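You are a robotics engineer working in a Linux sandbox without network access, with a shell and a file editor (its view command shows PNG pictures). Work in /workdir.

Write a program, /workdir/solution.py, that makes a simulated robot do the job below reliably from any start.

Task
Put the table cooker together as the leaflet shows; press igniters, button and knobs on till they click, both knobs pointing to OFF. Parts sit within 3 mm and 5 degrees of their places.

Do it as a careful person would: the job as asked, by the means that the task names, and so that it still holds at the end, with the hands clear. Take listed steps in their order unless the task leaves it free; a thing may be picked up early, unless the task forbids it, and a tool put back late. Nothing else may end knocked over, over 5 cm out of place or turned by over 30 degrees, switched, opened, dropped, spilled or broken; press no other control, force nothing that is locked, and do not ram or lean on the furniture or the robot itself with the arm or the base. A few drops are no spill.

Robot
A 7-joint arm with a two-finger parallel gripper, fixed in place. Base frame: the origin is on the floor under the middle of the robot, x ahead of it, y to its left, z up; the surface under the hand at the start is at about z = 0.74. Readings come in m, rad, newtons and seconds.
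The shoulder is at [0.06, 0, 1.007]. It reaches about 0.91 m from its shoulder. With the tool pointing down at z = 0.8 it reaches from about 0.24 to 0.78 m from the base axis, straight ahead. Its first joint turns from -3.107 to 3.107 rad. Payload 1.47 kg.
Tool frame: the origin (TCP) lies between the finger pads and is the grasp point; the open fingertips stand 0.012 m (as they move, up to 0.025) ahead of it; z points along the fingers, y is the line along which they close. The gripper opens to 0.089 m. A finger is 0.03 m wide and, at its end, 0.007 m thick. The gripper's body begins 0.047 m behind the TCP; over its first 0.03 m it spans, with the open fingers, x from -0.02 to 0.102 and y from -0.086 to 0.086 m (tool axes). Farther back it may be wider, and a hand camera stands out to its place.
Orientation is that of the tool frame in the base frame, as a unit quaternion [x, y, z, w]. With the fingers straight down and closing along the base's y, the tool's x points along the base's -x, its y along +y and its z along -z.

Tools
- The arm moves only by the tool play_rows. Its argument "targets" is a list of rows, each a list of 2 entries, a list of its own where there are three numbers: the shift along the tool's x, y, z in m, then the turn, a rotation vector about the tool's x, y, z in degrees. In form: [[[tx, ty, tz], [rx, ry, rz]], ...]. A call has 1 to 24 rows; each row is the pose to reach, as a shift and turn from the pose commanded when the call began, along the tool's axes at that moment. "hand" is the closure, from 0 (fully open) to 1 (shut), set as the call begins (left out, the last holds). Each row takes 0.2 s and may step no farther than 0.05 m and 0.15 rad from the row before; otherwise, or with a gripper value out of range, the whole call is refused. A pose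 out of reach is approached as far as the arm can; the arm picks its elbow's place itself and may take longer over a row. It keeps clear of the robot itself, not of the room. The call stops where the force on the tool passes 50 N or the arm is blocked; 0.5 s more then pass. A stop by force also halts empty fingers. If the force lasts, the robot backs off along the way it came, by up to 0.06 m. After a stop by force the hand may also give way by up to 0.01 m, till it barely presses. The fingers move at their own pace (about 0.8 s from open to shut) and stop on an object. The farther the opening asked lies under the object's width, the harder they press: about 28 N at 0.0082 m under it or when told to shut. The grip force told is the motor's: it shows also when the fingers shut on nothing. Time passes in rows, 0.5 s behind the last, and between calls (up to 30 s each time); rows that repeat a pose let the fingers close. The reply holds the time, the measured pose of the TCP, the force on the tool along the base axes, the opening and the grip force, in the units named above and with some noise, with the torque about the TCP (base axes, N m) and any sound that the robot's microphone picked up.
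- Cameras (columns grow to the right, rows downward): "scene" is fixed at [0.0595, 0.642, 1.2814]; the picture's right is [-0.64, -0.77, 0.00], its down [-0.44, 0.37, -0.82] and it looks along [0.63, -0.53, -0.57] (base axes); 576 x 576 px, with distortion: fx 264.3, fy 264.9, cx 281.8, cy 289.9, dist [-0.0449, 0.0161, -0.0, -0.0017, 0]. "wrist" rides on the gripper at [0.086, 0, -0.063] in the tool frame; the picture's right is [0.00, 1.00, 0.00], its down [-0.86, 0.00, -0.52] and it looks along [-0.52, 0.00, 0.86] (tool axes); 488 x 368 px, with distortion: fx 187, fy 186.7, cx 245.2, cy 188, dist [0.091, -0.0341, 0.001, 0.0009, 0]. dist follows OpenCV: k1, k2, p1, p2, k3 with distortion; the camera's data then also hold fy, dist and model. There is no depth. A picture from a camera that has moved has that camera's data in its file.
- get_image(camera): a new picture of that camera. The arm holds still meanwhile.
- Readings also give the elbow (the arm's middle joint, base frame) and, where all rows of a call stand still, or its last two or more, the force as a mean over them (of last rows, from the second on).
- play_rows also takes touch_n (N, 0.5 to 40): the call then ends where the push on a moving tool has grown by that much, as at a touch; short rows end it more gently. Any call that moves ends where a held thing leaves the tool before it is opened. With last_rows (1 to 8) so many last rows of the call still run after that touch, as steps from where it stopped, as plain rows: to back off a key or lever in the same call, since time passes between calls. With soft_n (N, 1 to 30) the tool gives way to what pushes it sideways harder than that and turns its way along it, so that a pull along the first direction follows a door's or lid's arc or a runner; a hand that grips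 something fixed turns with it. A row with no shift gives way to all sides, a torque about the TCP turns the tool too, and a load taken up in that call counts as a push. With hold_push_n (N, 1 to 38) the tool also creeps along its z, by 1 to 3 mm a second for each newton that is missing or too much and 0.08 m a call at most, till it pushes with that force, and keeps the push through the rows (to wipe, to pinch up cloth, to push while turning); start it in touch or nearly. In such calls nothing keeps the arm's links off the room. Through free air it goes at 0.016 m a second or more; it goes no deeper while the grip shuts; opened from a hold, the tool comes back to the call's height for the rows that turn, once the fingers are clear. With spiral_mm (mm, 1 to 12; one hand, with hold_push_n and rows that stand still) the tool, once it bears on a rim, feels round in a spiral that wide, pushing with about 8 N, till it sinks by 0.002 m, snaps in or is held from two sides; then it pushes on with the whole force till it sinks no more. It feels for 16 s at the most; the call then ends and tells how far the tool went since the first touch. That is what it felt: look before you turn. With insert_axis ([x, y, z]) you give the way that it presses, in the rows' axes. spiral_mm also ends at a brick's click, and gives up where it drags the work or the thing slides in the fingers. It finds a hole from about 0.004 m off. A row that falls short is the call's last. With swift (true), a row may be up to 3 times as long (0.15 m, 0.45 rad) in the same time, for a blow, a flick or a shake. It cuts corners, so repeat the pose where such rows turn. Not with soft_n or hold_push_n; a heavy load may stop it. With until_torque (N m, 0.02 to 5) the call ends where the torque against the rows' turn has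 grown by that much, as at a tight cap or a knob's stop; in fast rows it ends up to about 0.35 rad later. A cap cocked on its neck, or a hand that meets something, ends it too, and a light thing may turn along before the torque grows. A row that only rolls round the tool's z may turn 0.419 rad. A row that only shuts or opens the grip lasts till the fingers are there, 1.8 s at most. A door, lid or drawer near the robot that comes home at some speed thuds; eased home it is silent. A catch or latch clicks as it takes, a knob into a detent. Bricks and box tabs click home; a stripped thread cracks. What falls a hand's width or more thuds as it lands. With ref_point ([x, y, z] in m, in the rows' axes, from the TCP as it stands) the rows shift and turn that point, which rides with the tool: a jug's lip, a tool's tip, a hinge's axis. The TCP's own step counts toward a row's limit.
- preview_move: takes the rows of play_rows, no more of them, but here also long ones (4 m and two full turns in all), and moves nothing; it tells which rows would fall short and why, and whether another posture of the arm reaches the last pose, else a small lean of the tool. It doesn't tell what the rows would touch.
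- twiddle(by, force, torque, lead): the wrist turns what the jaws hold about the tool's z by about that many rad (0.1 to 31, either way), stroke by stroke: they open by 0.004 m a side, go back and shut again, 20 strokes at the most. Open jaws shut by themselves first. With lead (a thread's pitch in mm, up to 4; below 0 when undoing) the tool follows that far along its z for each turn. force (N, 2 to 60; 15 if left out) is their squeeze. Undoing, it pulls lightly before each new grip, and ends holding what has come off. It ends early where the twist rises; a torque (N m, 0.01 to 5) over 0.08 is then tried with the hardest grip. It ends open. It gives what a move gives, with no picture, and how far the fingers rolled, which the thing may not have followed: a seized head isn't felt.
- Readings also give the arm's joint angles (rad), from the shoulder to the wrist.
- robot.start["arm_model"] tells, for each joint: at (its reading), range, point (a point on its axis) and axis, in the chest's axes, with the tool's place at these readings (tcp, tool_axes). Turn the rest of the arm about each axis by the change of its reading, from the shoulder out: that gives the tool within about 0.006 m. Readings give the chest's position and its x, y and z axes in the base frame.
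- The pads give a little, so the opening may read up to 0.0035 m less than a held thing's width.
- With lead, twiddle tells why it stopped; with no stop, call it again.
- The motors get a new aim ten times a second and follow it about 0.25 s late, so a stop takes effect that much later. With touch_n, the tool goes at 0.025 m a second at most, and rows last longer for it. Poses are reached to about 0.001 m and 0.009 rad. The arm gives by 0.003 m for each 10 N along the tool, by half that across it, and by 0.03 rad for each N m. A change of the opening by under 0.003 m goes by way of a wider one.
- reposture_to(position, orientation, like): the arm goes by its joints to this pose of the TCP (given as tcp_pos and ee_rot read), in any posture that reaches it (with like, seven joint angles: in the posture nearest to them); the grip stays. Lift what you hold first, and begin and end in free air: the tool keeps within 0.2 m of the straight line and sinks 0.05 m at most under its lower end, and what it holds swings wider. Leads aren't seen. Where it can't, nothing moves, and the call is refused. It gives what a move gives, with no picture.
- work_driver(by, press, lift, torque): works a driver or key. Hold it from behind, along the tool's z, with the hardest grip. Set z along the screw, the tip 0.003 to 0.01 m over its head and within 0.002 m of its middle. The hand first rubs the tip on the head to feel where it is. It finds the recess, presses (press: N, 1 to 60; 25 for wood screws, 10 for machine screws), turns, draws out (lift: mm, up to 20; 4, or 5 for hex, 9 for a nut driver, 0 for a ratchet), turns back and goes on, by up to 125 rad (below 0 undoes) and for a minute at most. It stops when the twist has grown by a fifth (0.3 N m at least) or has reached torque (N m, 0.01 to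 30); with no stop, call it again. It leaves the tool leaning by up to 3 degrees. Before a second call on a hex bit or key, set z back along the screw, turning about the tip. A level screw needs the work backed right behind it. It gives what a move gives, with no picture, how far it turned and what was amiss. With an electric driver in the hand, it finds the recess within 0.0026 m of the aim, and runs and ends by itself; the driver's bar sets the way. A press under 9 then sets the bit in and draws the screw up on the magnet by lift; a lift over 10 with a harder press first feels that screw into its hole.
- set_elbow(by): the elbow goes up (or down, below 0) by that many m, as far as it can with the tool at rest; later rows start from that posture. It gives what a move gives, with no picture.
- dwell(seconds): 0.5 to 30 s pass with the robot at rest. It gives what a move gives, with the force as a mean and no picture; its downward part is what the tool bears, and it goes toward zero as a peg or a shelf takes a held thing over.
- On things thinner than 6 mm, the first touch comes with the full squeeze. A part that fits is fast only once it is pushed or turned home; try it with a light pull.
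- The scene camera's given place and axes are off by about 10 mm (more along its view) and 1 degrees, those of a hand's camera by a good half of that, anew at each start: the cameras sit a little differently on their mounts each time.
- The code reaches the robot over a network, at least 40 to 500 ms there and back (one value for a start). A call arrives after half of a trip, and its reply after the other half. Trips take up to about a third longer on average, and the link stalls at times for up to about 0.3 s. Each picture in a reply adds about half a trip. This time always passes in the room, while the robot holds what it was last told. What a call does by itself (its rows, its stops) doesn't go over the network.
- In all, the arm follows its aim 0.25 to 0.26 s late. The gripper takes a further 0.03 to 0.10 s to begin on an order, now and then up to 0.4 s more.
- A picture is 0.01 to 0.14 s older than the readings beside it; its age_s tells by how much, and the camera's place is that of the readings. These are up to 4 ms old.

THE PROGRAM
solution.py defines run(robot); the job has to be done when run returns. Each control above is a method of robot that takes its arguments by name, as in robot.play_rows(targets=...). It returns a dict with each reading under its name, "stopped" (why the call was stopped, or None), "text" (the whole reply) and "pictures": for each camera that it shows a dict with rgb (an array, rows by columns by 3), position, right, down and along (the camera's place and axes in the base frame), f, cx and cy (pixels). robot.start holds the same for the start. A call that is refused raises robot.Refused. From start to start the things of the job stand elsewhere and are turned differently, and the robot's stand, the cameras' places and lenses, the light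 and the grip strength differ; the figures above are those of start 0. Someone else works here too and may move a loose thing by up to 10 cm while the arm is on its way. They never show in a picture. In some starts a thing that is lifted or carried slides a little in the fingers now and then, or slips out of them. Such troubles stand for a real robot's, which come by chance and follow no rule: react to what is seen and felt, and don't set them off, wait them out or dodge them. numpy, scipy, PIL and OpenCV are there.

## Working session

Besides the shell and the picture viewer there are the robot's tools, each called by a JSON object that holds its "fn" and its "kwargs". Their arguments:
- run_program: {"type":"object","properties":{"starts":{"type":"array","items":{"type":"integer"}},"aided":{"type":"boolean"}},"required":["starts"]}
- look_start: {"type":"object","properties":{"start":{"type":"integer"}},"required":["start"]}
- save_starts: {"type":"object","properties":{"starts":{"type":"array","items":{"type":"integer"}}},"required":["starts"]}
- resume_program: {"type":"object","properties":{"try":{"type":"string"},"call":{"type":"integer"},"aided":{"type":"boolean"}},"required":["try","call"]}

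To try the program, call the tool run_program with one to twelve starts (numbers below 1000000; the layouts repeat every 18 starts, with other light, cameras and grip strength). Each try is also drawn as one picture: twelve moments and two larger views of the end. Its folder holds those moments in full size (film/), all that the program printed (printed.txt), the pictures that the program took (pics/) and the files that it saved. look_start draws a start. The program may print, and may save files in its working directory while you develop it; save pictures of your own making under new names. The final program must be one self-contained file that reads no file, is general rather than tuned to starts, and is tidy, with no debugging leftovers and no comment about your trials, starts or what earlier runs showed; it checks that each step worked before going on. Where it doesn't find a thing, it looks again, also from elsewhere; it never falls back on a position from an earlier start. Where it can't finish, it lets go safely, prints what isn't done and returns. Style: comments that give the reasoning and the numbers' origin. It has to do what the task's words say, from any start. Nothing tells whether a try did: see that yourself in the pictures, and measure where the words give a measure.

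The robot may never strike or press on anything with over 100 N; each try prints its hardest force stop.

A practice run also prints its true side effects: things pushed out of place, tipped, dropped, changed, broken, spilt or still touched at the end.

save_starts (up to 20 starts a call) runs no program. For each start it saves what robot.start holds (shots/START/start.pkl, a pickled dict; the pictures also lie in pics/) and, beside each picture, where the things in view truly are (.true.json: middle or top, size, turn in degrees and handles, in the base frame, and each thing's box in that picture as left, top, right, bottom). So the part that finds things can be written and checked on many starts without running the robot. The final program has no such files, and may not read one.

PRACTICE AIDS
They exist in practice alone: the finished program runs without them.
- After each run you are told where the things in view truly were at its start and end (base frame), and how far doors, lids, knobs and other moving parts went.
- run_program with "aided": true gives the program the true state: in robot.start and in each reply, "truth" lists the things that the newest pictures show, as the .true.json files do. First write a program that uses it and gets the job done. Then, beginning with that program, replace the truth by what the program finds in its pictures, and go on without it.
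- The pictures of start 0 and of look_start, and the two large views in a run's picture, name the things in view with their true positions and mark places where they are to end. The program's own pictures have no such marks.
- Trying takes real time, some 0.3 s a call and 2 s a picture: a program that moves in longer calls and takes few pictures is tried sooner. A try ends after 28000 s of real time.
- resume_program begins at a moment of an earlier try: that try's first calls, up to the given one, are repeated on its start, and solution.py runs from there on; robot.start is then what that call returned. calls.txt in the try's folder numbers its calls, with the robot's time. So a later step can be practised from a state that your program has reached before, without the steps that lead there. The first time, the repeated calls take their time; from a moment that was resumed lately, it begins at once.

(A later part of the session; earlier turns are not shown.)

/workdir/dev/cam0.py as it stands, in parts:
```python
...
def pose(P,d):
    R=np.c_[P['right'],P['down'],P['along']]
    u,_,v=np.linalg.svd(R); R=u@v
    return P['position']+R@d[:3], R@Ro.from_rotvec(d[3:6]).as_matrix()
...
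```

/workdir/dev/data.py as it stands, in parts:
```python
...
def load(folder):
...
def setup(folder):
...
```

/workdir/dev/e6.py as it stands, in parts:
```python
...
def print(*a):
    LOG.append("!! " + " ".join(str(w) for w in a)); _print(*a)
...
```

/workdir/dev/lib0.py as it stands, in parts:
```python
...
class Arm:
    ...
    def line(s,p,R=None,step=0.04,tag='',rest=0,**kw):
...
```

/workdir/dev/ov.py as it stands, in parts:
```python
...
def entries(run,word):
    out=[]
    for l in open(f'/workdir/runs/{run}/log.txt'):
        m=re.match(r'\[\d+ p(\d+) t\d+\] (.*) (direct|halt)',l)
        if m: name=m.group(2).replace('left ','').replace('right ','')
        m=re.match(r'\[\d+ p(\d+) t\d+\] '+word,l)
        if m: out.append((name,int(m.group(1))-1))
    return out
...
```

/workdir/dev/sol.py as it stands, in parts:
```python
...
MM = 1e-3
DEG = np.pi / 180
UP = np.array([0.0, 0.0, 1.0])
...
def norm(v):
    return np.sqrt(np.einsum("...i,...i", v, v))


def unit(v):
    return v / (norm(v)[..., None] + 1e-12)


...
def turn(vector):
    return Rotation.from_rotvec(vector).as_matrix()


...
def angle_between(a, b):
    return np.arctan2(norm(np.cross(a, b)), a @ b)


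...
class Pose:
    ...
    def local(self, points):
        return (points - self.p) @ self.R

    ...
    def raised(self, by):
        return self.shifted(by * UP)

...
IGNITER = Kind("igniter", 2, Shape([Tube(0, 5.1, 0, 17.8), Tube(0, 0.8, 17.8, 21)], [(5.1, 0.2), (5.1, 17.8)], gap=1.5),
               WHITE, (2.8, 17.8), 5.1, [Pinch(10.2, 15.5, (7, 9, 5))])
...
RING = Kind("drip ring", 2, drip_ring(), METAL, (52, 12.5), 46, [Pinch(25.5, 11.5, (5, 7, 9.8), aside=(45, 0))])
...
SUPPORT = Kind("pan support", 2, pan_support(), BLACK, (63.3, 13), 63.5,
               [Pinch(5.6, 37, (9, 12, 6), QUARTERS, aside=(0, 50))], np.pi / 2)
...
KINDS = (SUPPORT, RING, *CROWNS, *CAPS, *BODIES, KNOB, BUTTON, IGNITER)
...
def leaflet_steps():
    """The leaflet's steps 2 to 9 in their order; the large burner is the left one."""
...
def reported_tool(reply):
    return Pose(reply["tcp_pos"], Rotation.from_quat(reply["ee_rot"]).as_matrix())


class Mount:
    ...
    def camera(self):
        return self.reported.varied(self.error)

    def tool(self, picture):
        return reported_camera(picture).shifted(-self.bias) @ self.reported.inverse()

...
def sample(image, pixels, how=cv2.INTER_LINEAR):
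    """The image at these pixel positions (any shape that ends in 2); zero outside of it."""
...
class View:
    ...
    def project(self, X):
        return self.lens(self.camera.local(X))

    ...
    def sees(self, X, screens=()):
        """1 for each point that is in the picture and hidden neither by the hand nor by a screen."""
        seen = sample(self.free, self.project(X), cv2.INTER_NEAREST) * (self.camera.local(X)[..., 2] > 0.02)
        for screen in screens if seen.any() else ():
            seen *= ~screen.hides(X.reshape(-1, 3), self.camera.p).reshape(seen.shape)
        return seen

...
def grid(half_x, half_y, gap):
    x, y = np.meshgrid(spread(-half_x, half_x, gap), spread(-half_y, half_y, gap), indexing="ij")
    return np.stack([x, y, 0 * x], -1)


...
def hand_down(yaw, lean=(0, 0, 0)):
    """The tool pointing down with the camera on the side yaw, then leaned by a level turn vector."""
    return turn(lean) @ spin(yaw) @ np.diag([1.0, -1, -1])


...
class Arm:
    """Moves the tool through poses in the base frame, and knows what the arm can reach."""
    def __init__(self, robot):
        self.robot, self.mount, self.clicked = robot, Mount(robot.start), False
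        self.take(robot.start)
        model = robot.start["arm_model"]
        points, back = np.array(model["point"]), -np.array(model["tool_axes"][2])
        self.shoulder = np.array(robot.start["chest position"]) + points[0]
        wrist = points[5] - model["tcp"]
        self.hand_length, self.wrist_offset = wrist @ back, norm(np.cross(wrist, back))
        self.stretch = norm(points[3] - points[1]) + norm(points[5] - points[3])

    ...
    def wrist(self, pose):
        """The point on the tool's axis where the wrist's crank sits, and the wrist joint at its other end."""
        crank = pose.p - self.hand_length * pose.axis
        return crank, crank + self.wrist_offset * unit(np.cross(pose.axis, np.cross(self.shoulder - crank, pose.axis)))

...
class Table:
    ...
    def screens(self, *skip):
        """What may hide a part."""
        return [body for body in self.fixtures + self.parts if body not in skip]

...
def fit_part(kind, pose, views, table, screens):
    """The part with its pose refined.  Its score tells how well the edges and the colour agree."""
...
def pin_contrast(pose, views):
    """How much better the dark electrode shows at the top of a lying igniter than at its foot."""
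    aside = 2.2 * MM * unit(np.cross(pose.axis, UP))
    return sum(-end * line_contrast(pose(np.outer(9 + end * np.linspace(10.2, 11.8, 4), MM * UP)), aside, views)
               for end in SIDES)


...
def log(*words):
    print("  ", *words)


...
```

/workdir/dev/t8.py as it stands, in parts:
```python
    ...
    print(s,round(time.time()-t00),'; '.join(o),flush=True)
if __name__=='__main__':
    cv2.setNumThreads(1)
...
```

```bash
cd /workdir/dev; export OMP_NUM_THREADS=1; cat > w3.py <<'E'
from data import *
st=pickle.load(open('../shots/14/start.pkl','rb'))
class Rb: start=st
arm=Arm(Rb)
m=st['arm_model']; P=np.array(m['point']); A=np.array(m['axis'])
up,fore=P[3]-P[1],P[5]-P[3]
a,b=norm(up),norm(fore); o1,o2=angle_between(up,A[2]),angle_between(fore,A[4])
print(a,b,o1/DEG,o2/DEG,arm.hand_length,arm.wrist_offset)
def sigma(pose):
    crank,joint=arm.wrist(pose); S=arm.shoulder; d=norm(joint-S); u=(joint-S)/d
    n=unit(np.cross(u,pose.axis))  # positive turn pitches down
    if not abs(a-b)<d<a+b: return np.nan,0,0
    E=S+a*turn(-n*np.arccos((a*a+d*d-b*b)/(2*a*d)))@u
    a3=turn(-n*o1)@unit(E-S); a5=turn(n*o2)@unit(joint-E)
    axes=np.array([UP,unit(np.cross(UP,a3)),a3,n,a5,n,pose.axis]); pts=np.array([S,S,S,E,joint,joint,crank])
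    J=np.hstack([np.cross(axes,pose.p-pts)/0.3,axes])
    return np.linalg.svd(J)[1][-1],angle_between(UP,a3)/DEG,np.arcsin(np.cross(a5,pose.axis)@n)/DEG
if __name__=='__main__':
  for z in (0.77,0.83,0.9):
    print('z',z,'lean',list(range(-30,61,10)))
    for R in np.arange(0.25,0.8,0.05):
        print('%.2f'%R,' '.join('%5.2f'%sigma(Pose([0.06+R,0,z],hand_down(0,-l*DEG*np.array([0,1,0]))))[0] for l in range(-30,61,10)))
  d=pickle.load(open('../runs/012_start14/rec.pkl','rb'))
  p=reported_tool(d['rec'][43]['reply'])
  for dz in (0,-0.01,-0.017,-0.027): print(sigma(p.raised(dz)))
E
timeout 500 python3 w3.py
```

```text
0.29763029079715664 0.35114824504758674 10.161679310815833 12.750938684588094 0.2467949 0.07598162936394096
z 0.77 lean [-30, -20, -10, 0, 10, 20, 30, 40, 50, 60]
0.25  0.49  0.50  0.41  0.32  0.23  0.15  0.12  0.19  0.21  0.12
0.30  0.47  0.48  0.40  0.27  0.14  0.08  0.19  0.19  0.25  0.23
0.35  0.45  0.46  0.42  0.28  0.12  0.04  0.19  0.25  0.29  0.31
0.40  0.41  0.43  0.45  0.31  0.16  0.06  0.17  0.27  0.32  0.34
0.45  0.37  0.40  0.43  0.36  0.22  0.11  0.17  0.27  0.33  0.36
0.50  0.31  0.36  0.40  0.42  0.28  0.17  0.17  0.26  0.34  0.39
0.55  0.22  0.30  0.35  0.39  0.34  0.23  0.19  0.25  0.33  0.42
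0.60   nan  0.20  0.29  0.35  0.39  0.29  0.22  0.25  0.31  0.38
0.65   nan   nan  0.19  0.29  0.35  0.35  0.26  0.25  0.30  0.36
0.70   nan   nan   nan  0.18  0.28  0.35  0.31  0.27  0.28  0.33
0.75   nan   nan   nan   nan  0.15  0.27  0.35  0.29  0.27  0.30
z 0.83 lean [-30, -20, -10, 0, 10, 20, 30, 40, 50, 60]
0.25  0.50  0.50  0.48  0.41  0.30  0.19  0.07   nan  0.13  0.12
0.30  0.48  0.49  0.50  0.43  0.36  0.29  0.20  0.14  0.17  0.22
0.35  0.45  0.47  0.48  0.40  0.29  0.19  0.12  0.16  0.20  0.26
0.40  0.42  0.44  0.45  0.39  0.26  0.13  0.05  0.17  0.26  0.31
0.45  0.37  0.40  0.43  0.41  0.28  0.13  0.03  0.16  0.27  0.35
0.50  0.31  0.36  0.39  0.42  0.31  0.17  0.08  0.16  0.27  0.34
0.55  0.21  0.29  0.35  0.39  0.36  0.23  0.13  0.16  0.26  0.34
0.60   nan  0.19  0.28  0.34  0.39  0.29  0.19  0.18  0.25  0.33
0.65   nan   nan  0.18  0.28  0.34  0.36  0.25  0.20  0.25  0.32
0.70   nan   nan   nan  0.16  0.27  0.34  0.31  0.24  0.25  0.30
0.75   nan   nan   nan   nan  0.14  0.26  0.34  0.28  0.25  0.28
z 0.9 lean [-30, -20, -10, 0, 10, 20, 30, 40, 50, 60]
0.25  0.51  0.51  0.49  0.45  0.38  0.28  0.16   nan   nan   nan
0.30  0.49  0.49  0.50  0.50  0.47  0.38  0.28  0.17  0.07  0.10
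0.35  0.45  0.47  0.48  0.49  0.45  0.38  0.31  0.23  0.16  0.16
0.40  0.41  0.44  0.45  0.47  0.40  0.31  0.22  0.15  0.16  0.23
0.45  0.36  0.40  0.42  0.44  0.38  0.26  0.15  0.08  0.16  0.25
0.50  0.29  0.34  0.38  0.41  0.39  0.26  0.12  0.02  0.15  0.26
0.55  0.18  0.27  0.33  0.37  0.41  0.28  0.14  0.05  0.15  0.26
0.60   nan  0.15  0.26  0.33  0.37  0.33  0.20  0.11  0.16  0.26
0.65   nan   nan  0.13  0.25  0.32  0.38  0.26  0.16  0.17  0.25
0.70   nan   nan   nan  0.11  0.25  0.32  0.33  0.22  0.20  0.25
0.75   nan   nan   nan   nan  0.08  0.24  0.32  0.29  0.23  0.24
(np.float64(0.056436049791757086), np.float64(3.1561941391022983), np.float64(-0.485312430047821))
(np.float64(0.029163820755159272), np.float64(1.507905854808699), np.float64(-2.618445933908631))
(np.float64(0.01186180953813159), np.float64(1.1367773654497468), np.float64(-4.108465194961546))
(np.float64(0.0213651386004811), np.float64(2.6004490987704365), np.float64(-6.2284874118163565))
```

```bash
cd /workdir/dev; export OMP_NUM_THREADS=1; cat > w4.py <<'E'
from data import *
tiles=[]
for run in ('012_start6','012_start11','012_start17','012_start1'):
    d,mount,first,views,cooker,T=load('/workdir/runs/'+run)
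    g=cooker(grid(0.55,0.8,0.0025)[::-1,::-1]+[0.2,0,-0.06])
    acc=np.zeros(g.shape); w=np.zeros(g.shape[:2])
    for v in views[:15]:
        s=v.sees(g)*(unit(v.camera.p-g)[...,2]/norm(v.camera.p-g))**6
        acc+=sample(v.colour,v.project(g))*s[...,None]; w+=s
    im=(255*(acc/np.maximum(w,1e-9)[...,None]/255)**0.7).astype('u1')[...,::-1].copy()
    for y in range(0,641,20): cv2.line(im,(y,0),(y,6 if y%40 else 14),(0,0,255),1)
    for y in range(20,441,20): cv2.line(im,(0,y),(6 if (y-20)%40 else 14,y),(0,0,255),1)
    tiles.append(im)
cv2.imwrite('/workdir/view/a.png',np.vstack([np.hstack(tiles[i:i+2]) for i in range(0,4,2)]))
E
timeout 500 python3 w4.py
```

```text
(no output)
```

View /workdir/view/a.png

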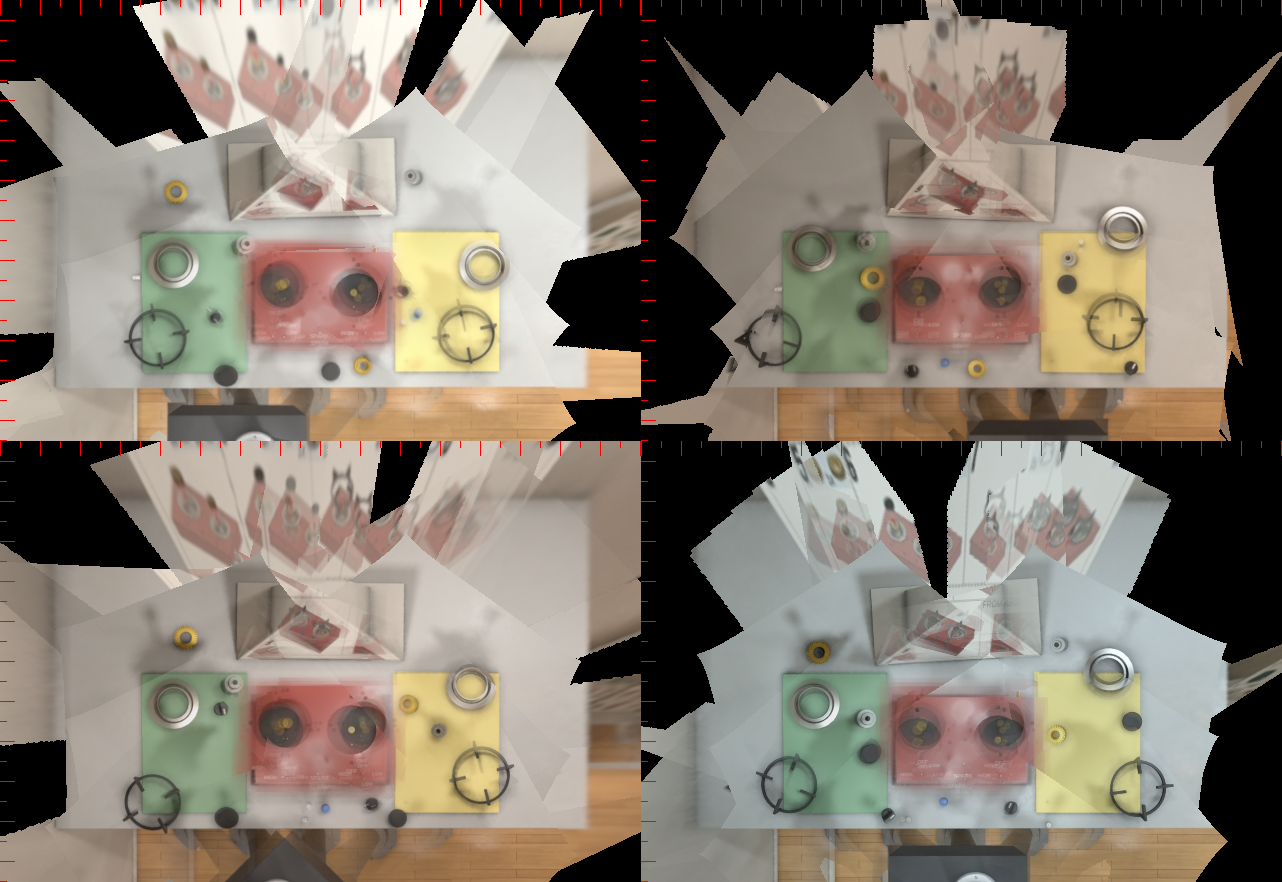

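```bash
cd /workdir/dev; export OMP_NUM_THREADS=1; cat > w5.py <<'E'
from ov import *
rows=[]
for run,idx,c in (('012_start6',(15,16,17),(0.507,0.292,0.7452)),('012_start11',(21,22,23,24),(0.525,0.689,0.7452))):
    d,mount,views,table,T=setup('/workdir/runs/'+run)
    R=turn([-np.pi/2,0,0]); pose=Pose(np.array(c)-R@[0,0,0.009],R)
    vs=[views[i] for i in idx]
    part=fit_part(IGNITER,pose,vs,table,table.screens()); print(part.pose.p,part.pose.axis,part.score,[round(pin_contrast(part.pose,[v]),3) for v in vs])
    r=[]
    for v in vs:
        # rectified onto the plane through the axis, facing the camera
        side=unit(np.cross(part.pose.axis,v.camera.p-part.middle))
        u,w=np.meshgrid(np.arange(-8,28,0.12),np.arange(-10,10,0.12))
        X=part.pose.p+(u[...,None]*part.pose.axis+w[...,None]*side)*MM
        im=sample(v.colour,v.project(X),cv2.INTER_CUBIC); lo,hi=np.percentile(im,(0.5,99.9))
        r.append(np.clip((im-lo)/(hi-lo)*255,0,255).astype('u1')[...,::-1])
    while len(r)<4: r.append(r[0]*0)
    rows.append(np.hstack(r))
d,mount,views,table,T=setup('/workdir/runs/012_start11')
r=[]
for i in (18,19,25,26):
    v=views[i]; c=v.project(v.tool(np.array([0,0,0.025]))) if i!=18 else v.project(v.tool(np.array([0,0,0.08])))
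    z=5; M=np.array([[z,0,150-z*c[0]],[0,z,150-z*c[1]]])
    r.append(cv2.warpAffine(v.rgb[...,::-1].copy(),M,(300,300),flags=cv2.INTER_CUBIC))
rows.append(np.hstack(r))
cv2.imwrite('/workdir/view/a.png',np.vstack(rows))
E
timeout 500 python3 w5.py
```

```text
[0.50687023 0.28114861 0.74519111] [-1.09986052e-02  9.99939513e-01 -7.23488189e-06] 0.5005439226403465 [np.float32(0.125), np.float32(0.103), np.float32(-0.031)]
[0.5255286  0.6791399  0.74518748] [8.08240445e-03 9.99967331e-01 1.05313311e-04] 0.5951280270321171 [np.float32(0.07), np.float32(-0.01), np.float32(0.008), np.float32(0.014)]
```

View /workdir/view/a.png

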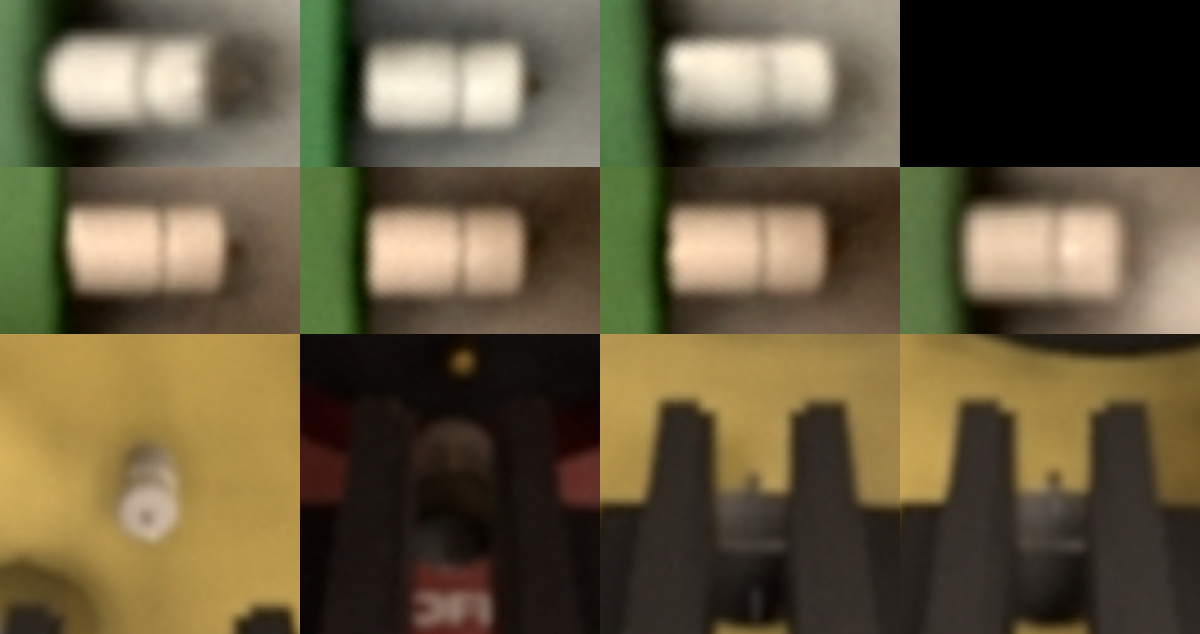

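```bash
cd /workdir/runs; grep -n -B5 -A4 "lost at" 01*/log.txt | cut -c1-190 | sed 's/log.txt//' | head -120
```

```text
012_start1/-96-[292 p57 t498] large flame cap direct R 0.49 tilt 0 lean 0 0 roll -0.1 0.0 [0.47  0.119 0.814]
012_start1/-97-[294 p58 t503] hover [-0.3  0.1  0. ] 0 0.74 0.71 3
012_start1/-98-[298 p58 t509] grip 58.0 57.6 [ 0.4 -0.  -0.6] [-0.7, 0.4, -0.1]
012_start1/-99-[300 p58 t512] stop: stopped in row 2: the held thing left the tool; the commanded pose is now the measured one
012_start1/-100-!! large flame cap: it slipped out of the fingers
012_start1/:101:[300 p58 t512] lost at [0.416 0.264 0.805] 0.0
012_start1/-102-[307 p61 t523] fallen [([0.413, 0.266, 0.753], 0, 84, np.float64(0.81))]
012_start1/-103-[307 p61 t523] large flame cap direct R 0.49 tilt 0 lean 0 0 roll -0.7 0.0 [0.47  0.119 0.814]
012_start1/-104-[309 p62 t534] hover [-0.1 -0.1  0.1] 0 0.81 0.79 3
012_start1/-105-[315 p62 t543] grip 58.2 57.6 [ 0.3  0.2 -0.5] [0.1, -1.1, 0.3]
--
012_start8/-75-[231 p48 t451] small flame cap direct R 0.33 tilt 0 lean 10 10 roll -0.7 0.1 [0.47  0.049 0.813]
012_start8/-76-[233 p49 t457] hover [-0.   0.2  0. ] 0 0.75 0.77 3
012_start8/-77-[238 p49 t466] grip 45.3 45.6 [-0.5 -0.  -0.3] [0.0, 0.6, 0.3]
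012_start8/-78-[240 p49 t469] stop: stopped in row 1: the held thing left the tool; the commanded pose is now the measured one
012_start8/-79-!! small flame cap: it slipped out of the fingers
012_start8/:80:[240 p49 t469] lost at [ 0.258 -0.205  0.755] 0.0001
012_start8/-81-[247 p52 t480] fallen [([0.259, -0.202, 0.745], 5, -166, np.float64(0.88))]
012_start8/-82-[247 p52 t480] small flame cap direct R 0.33 tilt 5 lean 24 20 roll -1.2 0.1 [0.47  0.049 0.813]
012_start8/-83-[249 p53 t492] hover [ 0.1 -0.3 -0.1] 4 0.88 0.85 3
012_start8/-84-[257 p53 t505] grip 45.4 45.6 [ 0.4 -0.5  0.4] [-0.1, -0.5, 0.7]
012_start8/-85-[259 p53 t507] stop: stopped in row 1: the held thing left the tool; the commanded pose is now the measured one
012_start8/-86-!! small flame cap: it slipped out of the fingers
012_start8/:87:[259 p53 t507] lost at [ 0.26  -0.202  0.755] 0.0
012_start8/-88-[267 p56 t521] fallen [([0.26, -0.202, 0.745], 6, -168, np.float64(0.83))]
012_start8/-89-[267 p56 t521] small flame cap direct R 0.33 tilt 6 lean 26 20 roll 1.9 0.1 [0.47  0.049 0.813]
012_start8/-90-[269 p57 t533] hover [0.4 0.2 0.1] 9 0.83 0.73 3
012_start8/-91-[274 p57 t542] grip 45.5 45.6 [-0.2  0.4  0.1] [0.4, -0.3, 0.4]
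--
012_start9/-46-[167 p38 t323] small burner body direct R 0.63 tilt 0 lean 0 0 roll 0.0 0.1 [0.52  0.049 0.786]
012_start9/-47-[169 p39 t328] hover [ 0.1  0.3 -0. ] 0 0.79 0.81 3
012_start9/-48-[174 p39 t336] grip 34.3 34.0 [-0.2 -0.1 -0.5] [0.5, -1.8, -0.1]
012_start9/-49-[177 p39 t340] stop: stopped in row 1: the held thing left the tool; the commanded pose is now the measured one
012_start9/-50-!! small burner body: it slipped out of the fingers
012_start9/:51:[177 p39 t340] lost at [ 0.621 -0.129  0.802] 0.0
012_start9/-52-[184 p42 t352] fallen [([0.62, -0.133, 0.761], 0, -63, np.float64(0.78))]
012_start9/-53-[184 p42 t352] small burner body direct R 0.63 tilt 0 lean 0 0 roll -0.5 0.1 [0.52  0.049 0.786]
012_start9/-54-[186 p43 t373] hover [ 0.  -0.1  0. ] 0 0.78 0.81 3
012_start9/-55-[190 p43 t380] grip 33.1 34.0 [ 0.1 -0.2  0.2] [-0.5, 0.5, 0.5]
--
012_start9/-69-[222 p48 t432] small flame crown direct R 0.73 tilt 0 lean 0 0 roll 0.0 0.1 [0.52  0.049 0.808]
012_start9/-70-[224 p49 t437] hover [-0.3 -0.1  0. ] 0 0.57 0.61 2
012_start9/-71-[228 p49 t444] grip 43.9 44.0 [-0.3 -0.4 -0.2] [0.0, 0.5, -0.3]
012_start9/-72-[231 p49 t450] stop: stopped in row 8: the held thing left the tool; the commanded pose is now the measured one
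012_start9/-73-!! small flame crown: it slipped out of the fingers
012_start9/:74:[231 p49 t450] lost at [0.536 0.032 0.829] 0.0
012_start9/-75-[238 p52 t462] fallen []
012_start9/-76-!! No loose small flame crown is known; looking over the table again.
012_start9/-77-[258 p61 t498] small flame crown direct R 0.64 tilt 0 lean 0 0 roll 0.7 0.1 [0.52  0.049 0.808]
012_start9/-78-[260 p62 t533] hover [-0.2  0.   0. ] 0 0.58 0.56 3
012_start9/-79-[268 p62 t545] grip 42.8 44.0 [ 0.1 -0.  -0.7] [-0.2, -0.1, -0.1]
012_start9/-80-[270 p62 t548] stop: stopped in row 2: the held thing left the tool; the commanded pose is now the measured one
012_start9/-81-!! small flame crown: it slipped out of the fingers
012_start9/:82:[270 p62 t548] lost at [ 0.643 -0.079  0.771] 0.0
012_start9/-83-[277 p65 t561] fallen [([0.639, -0.078, 0.753], 1, -4, np.float64(0.69))]
012_start9/-84-[277 p65 t561] small flame crown direct R 0.64 tilt 1 lean 1 0 roll 1.2 0.1 [0.52  0.049 0.808]
012_start9/-85-[279 p66 t571] hover [-0.4  0.3  0. ] 1 0.69 0.62 3
012_start9/-86-[287 p66 t583] grip 42.8 44.0 [-0.8 -0.1 -0.7] [0.8, 1.1, -0.3]
```

```bash
cd /workdir/dev; export OMP_NUM_THREADS=1; cat > w6.py <<'E'
from data import *
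import re,sys
for run in sorted(glob.glob(sys.argv[1])):
    d=pickle.load(open(run+'/rec.pkl','rb')); L=open(run+'/log.txt').read().split('\n')
    for k,l in enumerate(L):
        m=re.match(r'\[\d+ p(\d+) t\d+\] (.*) (direct|halt)',l)
        if m: name=m.group(2).replace('left ','').replace('right ','')
        m=re.match(r'\[\d+ p(\d+) t\d+\] in hand \[(.*?)\] \[(.*?)\] \[(.*?)\]',l)
        if m:
            i=int(m.group(1))-1; f,x,r=(np.array(m.group(j).split(),float) for j in (2,3,4))
            tool=reported_tool(d['rec'][i]['reply'])
            T=[t for n,T in d['truth'] if n==i for t in T if t['name']==name]
            if not T: continue
            t=min(T,key=lambda t:norm(np.array(t['centre'])-tool.p))
            if norm(x)>1.8 or norm(r)>3 or t['tilt']>2: print(run[-11:],i,name,f,x,r,'truth tilt',t['tilt'],np.round(tool.local(np.array(t['centre']))/MM,1))
E
timeout 500 python3 w6.py '../runs/01[02]_start*'
```

```text
/010_start1 18 igniter [0.56 0.71] [  8.   -0.1 -11.7] [ -0.1 -22.5  -0. ] truth tilt 1 [ 1.  -0.6 22.9]
/010_start1 19 igniter [0.63 0.77] [-10.   -0.   10.4] [  0.1 -16.4   0. ] truth tilt 27 [ 0.8  0.1 20.8]
/010_start1 20 igniter [0.69 0.52] [-0.7 -0.1 -0.1] [-0.  -0.3 -0. ] truth tilt 40 [ 0.4  0.2 20.1]
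/010_start4 57 pan support [0.53 0.71] [3.2 0.  5.6] [0.2 6.1 0.4] truth tilt 7 [-48.8   0.1  37.5]
/010_start5 29 drip ring [0.84 0.85] [-1.  -0.1  0.2] [ 1.2 -2.   0.7] truth tilt 4 [-13.6  44.3  26.1]
/010_start5 41 large flame crown [0.41 0.44] [-0.   0.1 -0.6] [ 0.3 -2.3  0. ] truth tilt 3 [ 1.3  0.2 19. ]
/010_start5 44 small flame crown [0.41 0.66] [ -8.8   0.1 -12.5] [ 0.  25.7 -0. ] truth tilt 8 [ 5.   0.1 22.7]
/010_start7 56 gas knob [0.62 0.53] [-0.5 -0.   0.7] [ 0.4 -0.8 -0.1] truth tilt 3 [ 0.2  0.4 24.8]
/012_start1 19 igniter [0.54 0.55] [-2. -0.  2.] [-0.   0.3  0. ] truth tilt 0 [-0.5  0.  23.1]
/012_start1 21 igniter [0.47 0.65] [-0.4  0.1 -0.9] [-0.   8.5  0. ] truth tilt 10 [ 0.2 -0.5 21.4]
/012_start1 77 gas knob [0.82 0.81] [-0.8 -0.1  0.3] [0.3 4.  0.1] truth tilt 2 [ 0.9  0.1 24. ]
/012_start1 78 gas knob [0.81 0.81] [-0.5 -0.   0.5] [0.2 1.5 0.2] truth tilt 5 [ 1.1 -0.  24.1]
/012_start1 79 gas knob [0.84 0.84] [-0.   0.1 -0. ] [ 0.3 -0.2 -0.1] truth tilt 5 [ 0.7 -0.4 23.9]
012_start11 25 igniter [0.37 0.41] [-3.4  0.1  3.3] [-0.  -7.4  0. ] truth tilt 92 [-11.4  -0.   25.5]
012_start11 26 igniter [0.6  0.53] [-0.   0.1  0.2] [-0.   0.6  0. ] truth tilt 85 [-11.8  -0.4  25.1]
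012_start12 61 gas knob [0.48 0.47] [-0.  -0.1 -0.3] [-0.2  3.5  0. ] truth tilt 0 [13.1 -0.1 25.4]
012_start12 64 spark button [0.51 0.55] [-0.5 -0.1  1. ] [  0.2 -11.6   0. ] truth tilt 1 [-0.3 -0.3 21.9]
012_start12 65 spark button [0.7 0.7] [ 0.1 -0.   0. ] [ 0.2 -0.2  0. ] truth tilt 12 [-0.5  0.3 21.2]
012_start13 28 drip ring [0.34 0.82] [-1.5 -0.5 -3.5] [0.1 1.2 0.3] truth tilt 1 [-14.8 -45.6  23.1]
012_start13 38 small burner body [0.63 0.65] [-0.5  0.1  0. ] [-0.2  3.5  0. ] truth tilt 1 [-0.4 -0.5 24.3]
012_start14 80 large flame crown [0.5  0.43] [ 0.1 -0.1 -2. ] [ 0.1 -1.5 -0. ] truth tilt 1 [-2.6 -1.5 14.6]
012_start14 87 large flame crown [0.56 0.54] [ 0.1 -0.1 -1.2] [-0.5 -1.3 -0. ] truth tilt 3 [ 2.   0.6 13.8]
012_start14 101 large flame crown [0.43 0.54] [-0.4 -0.1 -2. ] [-0.4 -1.   0. ] truth tilt 2 [ 0.7 -0.3 12. ]
012_start14 115 large flame crown [0.53 0.49] [-0.4 -0.1 -0.6] [-0.8 -1.2 -0. ] truth tilt 3 [ 2.3  0.7 12.7]
012_start15 64 spark button [0.5  0.59] [-0.4  0.1  0. ] [-0.1 -4.1 -0. ] truth tilt 1 [-1.2 -0.1 21. ]
012_start15 65 spark button [0.69 0.69] [0.  0.  0.2] [ 0.   0.7 -0. ] truth tilt 4 [-0.4 -0.4 21.4]
012_start16 19 igniter [0.52 0.37] [-0.   0.6 -0.1] [-0.3  0.5  0. ] truth tilt 9 [ 0.7 -0.4 21.8]
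012_start16 28 drip ring [0.78 0.79] [-0.   0.8 -0.3] [ 0.9 -1.8  0.5] truth tilt 3 [-12.9  46.2  25.5]
012_start17 52 small flame cap [0.45 0.61] [-0.8 -0.  -1.2] [ 1.4  3.4 -0. ] truth tilt 5 [-0.2 -0.2 20.9]
012_start17 67 spark button [0.53 0.6 ] [-0.3  0.1 -0.4] [-0.  -3.9 -0. ] truth tilt 0 [-0.3  0.4 19.8]
/012_start5 32 igniter [0.54 0.55] [-2.6 -0.1  1.1] [-0.1  3.8  0. ] truth tilt 1 [-0.6  0.  21.6]
/012_start5 33 igniter [0.52 0.52] [-0.1 -0.  -0.1] [-0.1  0.5  0. ] truth tilt 3 [-0.5  0.6 22.2]
/012_start5 34 igniter [0.48 0.45] [-0.5 -0.   0.2] [-0.2 -1.2  0. ] truth tilt 8 [-0.8  0.3 21.7]
/012_start5 35 igniter [0.42 0.26] [ 0.3 -0.1  0.1] [-0.1  0.   0. ] truth tilt 20 [-1.1  0.2 21.1]
/012_start5 68 gas knob [0.76 0.8 ] [-1.5  0.3 -0. ] [ 0.3  3.1 -0.2] truth tilt 0 [ 5.4  1.3 22.5]
/012_start8 57 small flame cap [0.39 0.26] [ 0.5  0.2 -0. ] [ 0.6 -2.3 -0.2] truth tilt 3 [ 7.5  0.  21.9]
/012_start9 28 drip ring [0.87 0.85] [0.3 0.6 0.5] [-0.1  2.7 -0.3] truth tilt 3 [-12.4  46.   26. ]
/012_start9 31 drip ring [0.51 0.53] [-0.7 -0.   2.4] [-1.7  0.5  0.1] truth tilt 4 [ -0.2 -44.   26.7]
/012_start9 32 drip ring [0.79 0.79] [ 0.5  0.4 -2.7] [-1.5  0.   0.2] truth tilt 2 [  0.1 -44.2  26.8]
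```

```bash
cd /workdir/dev; export OMP_NUM_THREADS=1; cat > w7.py <<'E'
from data import *
import re,sys,collections
K={k.name:k for k in KINDS}; S={s.name:s for s in leaflet_steps()}
res=collections.defaultdict(list)
for run in sorted(glob.glob(sys.argv[1])):
    if run.endswith(('010_start1','010_start5','012_start6')): continue
    d,mount,first,views,cooker,T=load(run); L=open(run+'/log.txt').read().split('\n')
    for k,l in enumerate(L):
        m=re.match(r'\[\d+ p(\d+) t\d+\] (.*) (direct|halt)',l)
        if m: seat=S[m.group(2)]; name=seat.kind.name; fresh=m.group(3)=='direct'
        m=re.match(r'\[\d+ p(\d+) t\d+\] in hand \[(.*?)\] \[(.*?)\] \[(.*?)\]',l)
        if m and fresh:
            fresh=False
            i=int(m.group(1))-1; f,x,r=(np.array(m.group(j).split(),float) for j in (2,3,4))
            tool=views[i].tool
            T=[t for n,T in d['truth'] if n==i for t in T if t['name']==name]
            if not T or angle_between(tool.axis,-UP)>12*DEG: continue
            t=min(T,key=lambda t:norm(np.array(t['centre'])-tool.p))
            goal=(cooker@seat.pose).raised(seat.entry+0.022+t['size'][2]/2)
            off=(np.array(t['centre'])-goal.p)@tool.R/MM
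            lever=(seat.kind.pinches[0].spot[2]-t['size'][2]/2)/MM
            res[name.replace('large ','').replace('small ','')].append([*off,x[0]+lever*r[1]*DEG,x[1],x[2],r[1],t['tilt']])
np.set_printoptions(precision=2,suppress=True,linewidth=150)
for n,v in res.items():
    v=np.array(v); print(n,len(v),'\n mean',v.mean(0),'\n sd  ',v.std(0),'corr x',round(np.corrcoef(v[:,0],v[:,3])[0,1],2),'corr z',round(np.corrcoef(v[:,2],v[:,5])[0,1],2))
E
timeout 570 python3 w7.py '../runs/01[02]_start*'
```

```text
igniter 34 
 mean [ 0.48 -0.2  -0.26 -0.46  0.09  0.08  0.04  0.65] 
 sd   [1.35 1.17 1.55 0.52 0.24 0.45 0.97 1.53] corr x 0.05 corr z 0.09
drip ring 24 
 mean [ 0.01  0.3   0.37  0.18  0.14 -0.24 -0.02  0.71] 
 sd   [1.86 1.74 2.14 0.6  0.22 0.62 0.37 0.84] corr x 0.5 corr z 0.29
burner body 25 
 mean [ 0.21  0.04 -0.54  0.08  0.12 -0.49  0.08  0.28] 
 sd   [1.43 1.16 1.49 0.45 0.12 0.21 0.83 0.45] corr x 0.21 corr z 0.13
flame crown 36 
 mean [ 1.03  1.64 -1.08 -0.19  0.13 -0.3  -0.44  0.11] 
 sd   [1.87 2.79 3.65 0.45 0.13 0.27 0.44 0.31] corr x 0.09 corr z -0.3
flame cap 27 
 mean [ 0.43  0.3   0.4  -0.55  0.05 -0.24 -0.53  0.48] 
 sd   [1.45 1.56 1.63 0.45 0.15 0.41 0.92 1.  ] corr x 0.45 corr z 0.28
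pan support 30 
 mean [ 0.08 -0.18 -0.16  0.31  0.12  0.02  0.22  0.43] 
 sd   [1.95 1.13 2.26 0.89 0.22 1.06 1.24 1.31] corr x 0.01 corr z 0.59
gas knob 26 
 mean [ 0.69 -0.15 -2.64 -0.44  0.13  0.13  0.33  0.54] 
 sd   [1.08 1.   8.49 0.53 0.17 0.28 1.26 0.8 ] corr x 0.1 corr z 0.18
spark button 12 
 mean [ 0.18 -0.2  -1.53 -0.88  0.13  0.05 -1.53  0.42] 
 sd   [1.76 1.23 1.03 0.45 0.15 0.4  3.45 0.49] corr x 0.45 corr z 0.1
```

```bash
cd /workdir/dev; export OMP_NUM_THREADS=1; cat > w7.py <<'E'
from data import *
import re,sys,collections
K={k.name:k for k in KINDS}; S={s.name:s for s in leaflet_steps()}
res=collections.defaultdict(list)
for run in sorted(glob.glob(sys.argv[1])):
    if run.endswith(('010_start1','010_start5','012_start6')): continue
    d,mount,first,views,cooker,T=load(run); L=open(run+'/log.txt').read().split('\n')
    for k,l in enumerate(L):
        m=re.match(r'\[\d+ p(\d+) t\d+\] (.*) (direct|halt) R \S+ tilt (\d+) lean (\d+) (\d+)',l)
        if m: seat=S[m.group(2)]; name=seat.kind.name; fresh=m.group(3)=='direct' and m.group(5)=='0'==m.group(6)
        m=re.match(r'\[\d+ p(\d+) t\d+\] grip \S+ \S+ \[(.*?)\]',l)
        if m: g=np.array(m.group(2).split(),float)
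        m=re.match(r'\[\d+ p(\d+) t\d+\] in hand \[(.*?)\] \[(.*?)\] \[(.*?)\]',l)
        if m and fresh and seat.kind not in (RING,SUPPORT):
            fresh=False
            i=int(m.group(1))-1; f,x,r=(np.array(m.group(j).split(),float) for j in (2,3,4))
            tool=views[i].tool
            T=[t for n,T in d['truth'] if n==i for t in T if t['name']==name]
            if not T: continue
            t=min(T,key=lambda t:norm(np.array(t['centre'])-tool.p))
            off=tool.local(np.array(t['centre']))/MM
            lever=(seat.kind.pinches[0].spot[2]-t['size'][2]/2)/MM
            nxt=[l for l in L[k:k+6] if 'touch' in l]; miss=float(nxt[0].split()[4])>seat.entry/MM-2 if nxt else 0
            res[name.replace('large ','').replace('small ','')].append([off[0]+g[0],off[1],x[0]+lever*r[1]*DEG,off[0]+g[0]-x[0]-lever*r[1]*DEG,x[2],r[1],t['tilt'],miss])
np.set_printoptions(precision=2,suppress=True,linewidth=150)
print('blind err x, true y, measured x, err after, z, pivot, tilt, miss')
for n,v in res.items():
    v=np.array(v); print(n,len(v),'\n mean',v.mean(0),'\n sd  ',v.std(0),'corr x',round(np.corrcoef(v[:,0],v[:,2])[0,1],2))
E
timeout 570 python3 w7.py '../runs/01[02]_start*'
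```

```text
Traceback (most recent call last):
  File "/workdir/dev/w7.py", line 14, in <module>
    if m and fresh and seat.kind not in (RING,SUPPORT):
             ^^^^^
NameError: name 'fresh' is not defined
```

```bash
cd /workdir/dev; export OMP_NUM_THREADS=1; sed -i "s/^    for k,l in enumerate(L):/    fresh=False\n    for k,l in enumerate(L):/" w7.py; timeout 570 python3 w7.py '../runs/01[02]_start*'
```

```text
blind err x, true y, measured x, err after, z, pivot, tilt, miss
igniter 18 
 mean [ 0.    0.01 -0.62  0.62  0.26 -0.27  0.39  0.56] 
 sd   [0.35 0.28 0.59 0.69 0.54 1.09 0.49 0.5 ] corr x -0.01
burner body 15 
 mean [ 0.06 -0.15  0.12 -0.06 -0.48  0.32  0.33  0.13] 
 sd   [0.4  0.3  0.44 0.29 0.2  0.89 0.47 0.34] corr x 0.76
flame crown 19 
 mean [ 0.08 -0.06 -0.18  0.26 -0.21 -0.37  0.11  0.37] 
 sd   [0.41 0.32 0.34 0.3  0.17 0.46 0.31 0.48] corr x 0.71
flame cap 14 
 mean [ 0.14 -0.04 -0.46  0.6  -0.14 -0.25  0.71  0.07] 
 sd   [0.33 0.23 0.48 0.42 0.51 1.05 1.28 0.26] corr x 0.52
gas knob 13 
 mean [ 0.6   0.03 -0.55  1.14  0.08  0.11  0.23  0.54] 
 sd   [1.35 0.5  0.56 1.34 0.29 1.26 0.42 0.5 ] corr x 0.24
spark button 6 
 mean [-0.04  0.11 -0.64  0.6   0.13 -3.45  0.5   1.  ] 
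 sd   [0.31 0.28 0.45 0.57 0.44 4.01 0.5  0.  ] corr x -0.11
```

```bash
cd /workdir/dev; cat > w8.py <<'E'
import re,sys,glob,collections
res=collections.defaultdict(list)
for run in sorted(glob.glob(sys.argv[1])):
    if run.endswith(('010_start1','010_start5','012_start6','012_start14')): continue
    for l in open(run+'/log.txt'):
        m=re.match(r'\[\d+ p(\d+) t\d+\] (.*) (direct|halt)',l)
        if m: name=re.sub('left |right |large |small ','',m.group(2))
        m=re.match(r'\[\d+ p(\d+) t(\d+)\] touch (\S+) drop (\S+) (\w+)',l)
        if m: res[name].append(m.group(3)+('!' if m.group(5)=='True' else '')); t=int(m.group(2))
        m=re.match(r'\[\d+ p(\d+) t(\d+)\] (spiral|push) \[(.*?)\] (\w+)',l)
        if m:
            x=[float(v) for v in m.group(4).split()]
            res[name][-1]+=f'>{m.group(3)[:2]}({(x[0]**2+x[1]**2)**.5:.1f},{x[2]}{"!" if m.group(5)=="True" else ""},{int(m.group(2))-t}s)'
for n,v in res.items(): print(n,':',' '.join(sorted(v,key=lambda s:float(re.match(r'[-\d.]+',s).group()))))
E
python3 w8.py '../runs/01[02]_start*'
```

```text
igniter : -0.8! -0.5! -0.3! -0.2! -0.1! 0.0! -0.0! 0.1! 0.2! 0.2! 0.8>pu(0.4,-1.3,2s) 1.1>pu(0.8,-0.1!,2s) 1.1! 3.6>pu(0.5,-0.1!,2s) 6.1>pu(0.9,6.1,3s) 6.1>pu(0.7,6.1,3s) 6.8>sp(7.4,-0.2,8s)>pu(6.9,-0.5,9s) 6.9>sp(8.0,3.4,17s)>pu(8.1,3.3,20s) 7.3>sp(0.6,-0.1!,3s) 7.4>sp(1.6,-1.1,6s)>pu(1.2,-1.6,7s) 8.2>sp(1.2,-0.7!,5s) 8.3>sp(1.0,-0.4!,5s) 8.3>sp(0.2,0.1!,3s) 8.4>sp(1.8,-1.1!,7s) 8.5>sp(0.9,-0.5!,3s) 8.5>sp(1.3,-0.7!,5s) 8.6>sp(1.6,-0.0!,6s) 8.7>sp(1.3,-0.7!,6s) 8.7>sp(0.6,-0.4!,5s) 8.8>sp(0.9,-0.8!,4s) 8.9>sp(1.8,-0.1!,4s) 8.9>sp(1.3,-0.4!,5s) 9.0>sp(1.3,0.3!,5s) 9.0>sp(1.1,-0.2!,5s) 9.1>sp(1.7,0.1!,4s) 9.3>sp(1.1,0.4!,5s)
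drip ring : 5.1 5.1 5.4 5.4 5.6 5.6 5.7 5.8 5.8 5.9 5.9 6.0 6.1 6.2 6.2 6.5 6.5 6.8 6.9 7.0 7.3 7.4 7.5 7.8 7.8 7.8 8.0 8.1 8.6 8.8
burner body : 0.2 0.2 0.4 0.4 0.6 0.6 0.7 0.7 0.7 0.7 0.8 0.8 0.8 0.8 1.2 1.5 1.6 2.0 2.1 2.3 2.4 2.4 2.7 2.7 2.8 3.2 3.2 14.9>sp(2.3,-0.7,9s) 14.9>sp(1.9,-0.1,9s) 15.1>sp(0.9,0.3,8s)
flame crown : -0.2 0.1 0.2 0.2 0.3 0.3 0.4 0.4 0.4 0.4 0.4 0.5 0.5 0.6 0.7 0.7 0.7 0.8 0.9 1.1 1.3 1.3 1.4 1.4 1.5 1.5 1.5 5.0>sp(1.1,-1.0,18s) 6.0>sp(1.4,-1.3,12s) 6.9>sp(4.7,-4.3,17s)
flame cap : 0.9 0.9 1.1 1.3 1.4 1.5 1.6 1.7 2.1 2.3 2.3 2.4 2.4 2.5 2.5 2.6 2.7 2.7 2.7 2.7 2.8 2.8 2.9 2.9 3.2 5.7>sp(2.6,-0.4,18s) 6.4>sp(3.7,0.4,4s) 8.4>sp(2.6,2.6,4s) 8.5>sp(2.5,2.8,4s) 8.5>sp(1.4,2.7,5s)
pan support : 0.1 0.2 0.2 0.2 0.3 0.4 0.4 0.4 0.4 0.5 0.5 0.5 0.6 0.6 0.7 0.8 0.8 0.9 0.9 0.9 0.9 1.0 1.0 1.1 1.1 1.2 1.3 1.5 1.8 3.6
gas knob : 0.1! 0.2! 0.3! 0.5! 0.6! 0.7! 0.7! 0.7! 0.8! 0.9! 1.3! 2.2>pu(0.3,0.7,2s) 4.7>pu(0.2,0.6!,3s) 4.9>pu(0.6,0.8!,3s) 7.8>sp(0.9,0.4!,2s) 8.1>sp(0.4,0.8!,3s) 8.2>sp(0.6,0.6!,3s) 8.3>sp(1.9,-0.3!,6s) 8.4>sp(1.8,-0.2!,5s) 8.6>sp(1.8,-0.1!,7s) 8.8>sp(0.5,1.4!,2s) 8.9>sp(1.3,0.8!,2s) 9.0>sp(0.9,0.7!,3s) 9.0>sp(0.9,0.1!,5s) 9.2>sp(2.5,0.4!,5s) 9.3>sp(0.8,1.0!,3s) 9.5>sp(2.0,0.3!,4s) 9.5>sp(1.3,0.5!,6s)
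spark button : 7.1>sp(0.8,-0.0!,2s) 7.5>sp(0.5,0.3!,2s) 8.4>sp(2.2,0.1!,5s) 8.6>sp(2.3,0.1!,5s) 8.6>sp(0.5,0.0!,2s) 8.6>sp(1.1,0.1!,5s) 8.8>sp(1.3,3.7,18s)>pu(0.9,-1.2!,20s) 8.9>sp(1.1,0.1!,5s) 9.0>sp(1.3,0.4!,5s) 9.2>sp(2.2,0.7!,5s) 9.5>sp(1.2,-0.0!,4s) 9.5>sp(1.5,0.5!,6s)
```

```bash
cd /workdir/runs; grep -B3 -A3 "pull" 010_start{0,2,3,4,7,10}/log.txt 012_start{5,8,9,12,13,15,16,17}/log.txt | cut -c1-170 | sed 's/log.txt//'; grep -B7 -A4 "spiral .*-4.3\]" 01*/log.txt | cut -c1-170 | sed 's/log.txt//'
```

```text
012_start5/-[102 p34 t205] touch 7.4 drop 0.0 False
012_start5/-[103 p34 t211] spiral [-1.6  0.4 -1.1] False stopped in row 4: it sank and bears again, or is held from t
012_start5/-[104 p34 t212] push [-1.2  0.3 -1.6] False [-4.7, 0.4, 11.3]
012_start5/:[107 p34 t216] pull 
012_start5/-[109 p35 t218] in hand [0.48 0.45] [-0.5 -0.   0.2] [-0.2 -1.2  0. ]
012_start5/-[109 p35 t218] cooker [-0.5 -0.3  0. ] [[0.89 0.6 ]]
012_start5/-[114 p35 t222] over [0.6 0.2 1.1] [-0.1 -0.2  0.3]
012_start5/-[115 p35 t224] touch 6.8 drop 0.0 False
012_start5/-[116 p35 t232] spiral [-1.7 -7.2 -0.2] False stopped in row 4: it sank and bears again, or is held from t
012_start5/-[117 p35 t233] push [-0.5 -6.9 -0.5] False [-4.2, -1.4, 11.8]
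012_start5/:[120 p35 t238] pull 
012_start5/-[122 p36 t239] in hand [0.42 0.26] [ 0.3 -0.1  0.1] [-0.1  0.   0. ]
012_start5/-[122 p36 t239] cooker [-0.4 -0.1  0. ] [[0.92 0.61]]
012_start5/-[125 p36 t242] over [-0.3 -0.2 -0.1] [-0.  -0.3 -0.2]
012_start5/-[126 p36 t245] touch 0.8 drop 0.0 False
012_start5/-[127 p36 t247] push [ 0.2 -0.4 -1.3] False [-3.1, 2.7, 8.9]
012_start5/:[130 p36 t250] pull stopped in row 3: the force on the tool changed by as much as was asked; the commanded pose now lies on the row's line, as far alon
012_start5/-[134 p37 t253] seated [-0.6  0.6  0. ] [-0.  0. -0.] [0.9  0.88] 
012_start5/-[134 p37 t253] left drip ring direct R 0.83 tilt 8 lean 24 30 roll -0.1 0.0 [0.52  0.219 0.789]
012_start5/-[136 p38 t258] hover [-0.2 -0.  -0.2] 8 0.57 0.6 3
010_start2/-[175 p37 t288] large flame crown direct R 0.81 tilt 0 lean 30 roll 1.3 -0.0
010_start2/-[177 p38 t293] hover [-0.1  0.2  0.1] 0 0.5 0.53 3
010_start2/-[185 p38 t303] grip 56.1 55.8 [-0.6  0.1  0.7] [0.1, -0.3, 0.5]
010_start2/-[189 p39 t310] in hand [0.73 0.68] [ 0.9  0.1 -0.9] [0.2 0.1 0.1]
010_start2/-[189 p39 t310] cooker [-0.4  0.   0. ] [[0.93 0.34]]
010_start2/-[194 p39 t315] over [-1.   0.6  0.5] [ 0.1 -0.1 -0.1]
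010_start2/-[195 p39 t317] touch 6.9 drop 0.0 False
010_start2/:[196 p39 t334] spiral [ 3.1  3.5 -4.3] False None
010_start2/-[200 p40 t338] seated [0.7 1.1 0. ] [-1.8  1.5  0. ] [0.71 0.72] 
010_start2/-[200 p40 t338] small flame crown direct R 0.36 tilt 0 lean 0 roll 0.5 0.1
010_start2/-[202 p41 t342] hover [-0.3 -0.2  0. ] 0 0.66 0.66 3
010_start2/-[210 p41 t352] grip 43.0 43.8 [ 0.6 -0.1  0.4] [-0.1, 0.0, -0.2]
```

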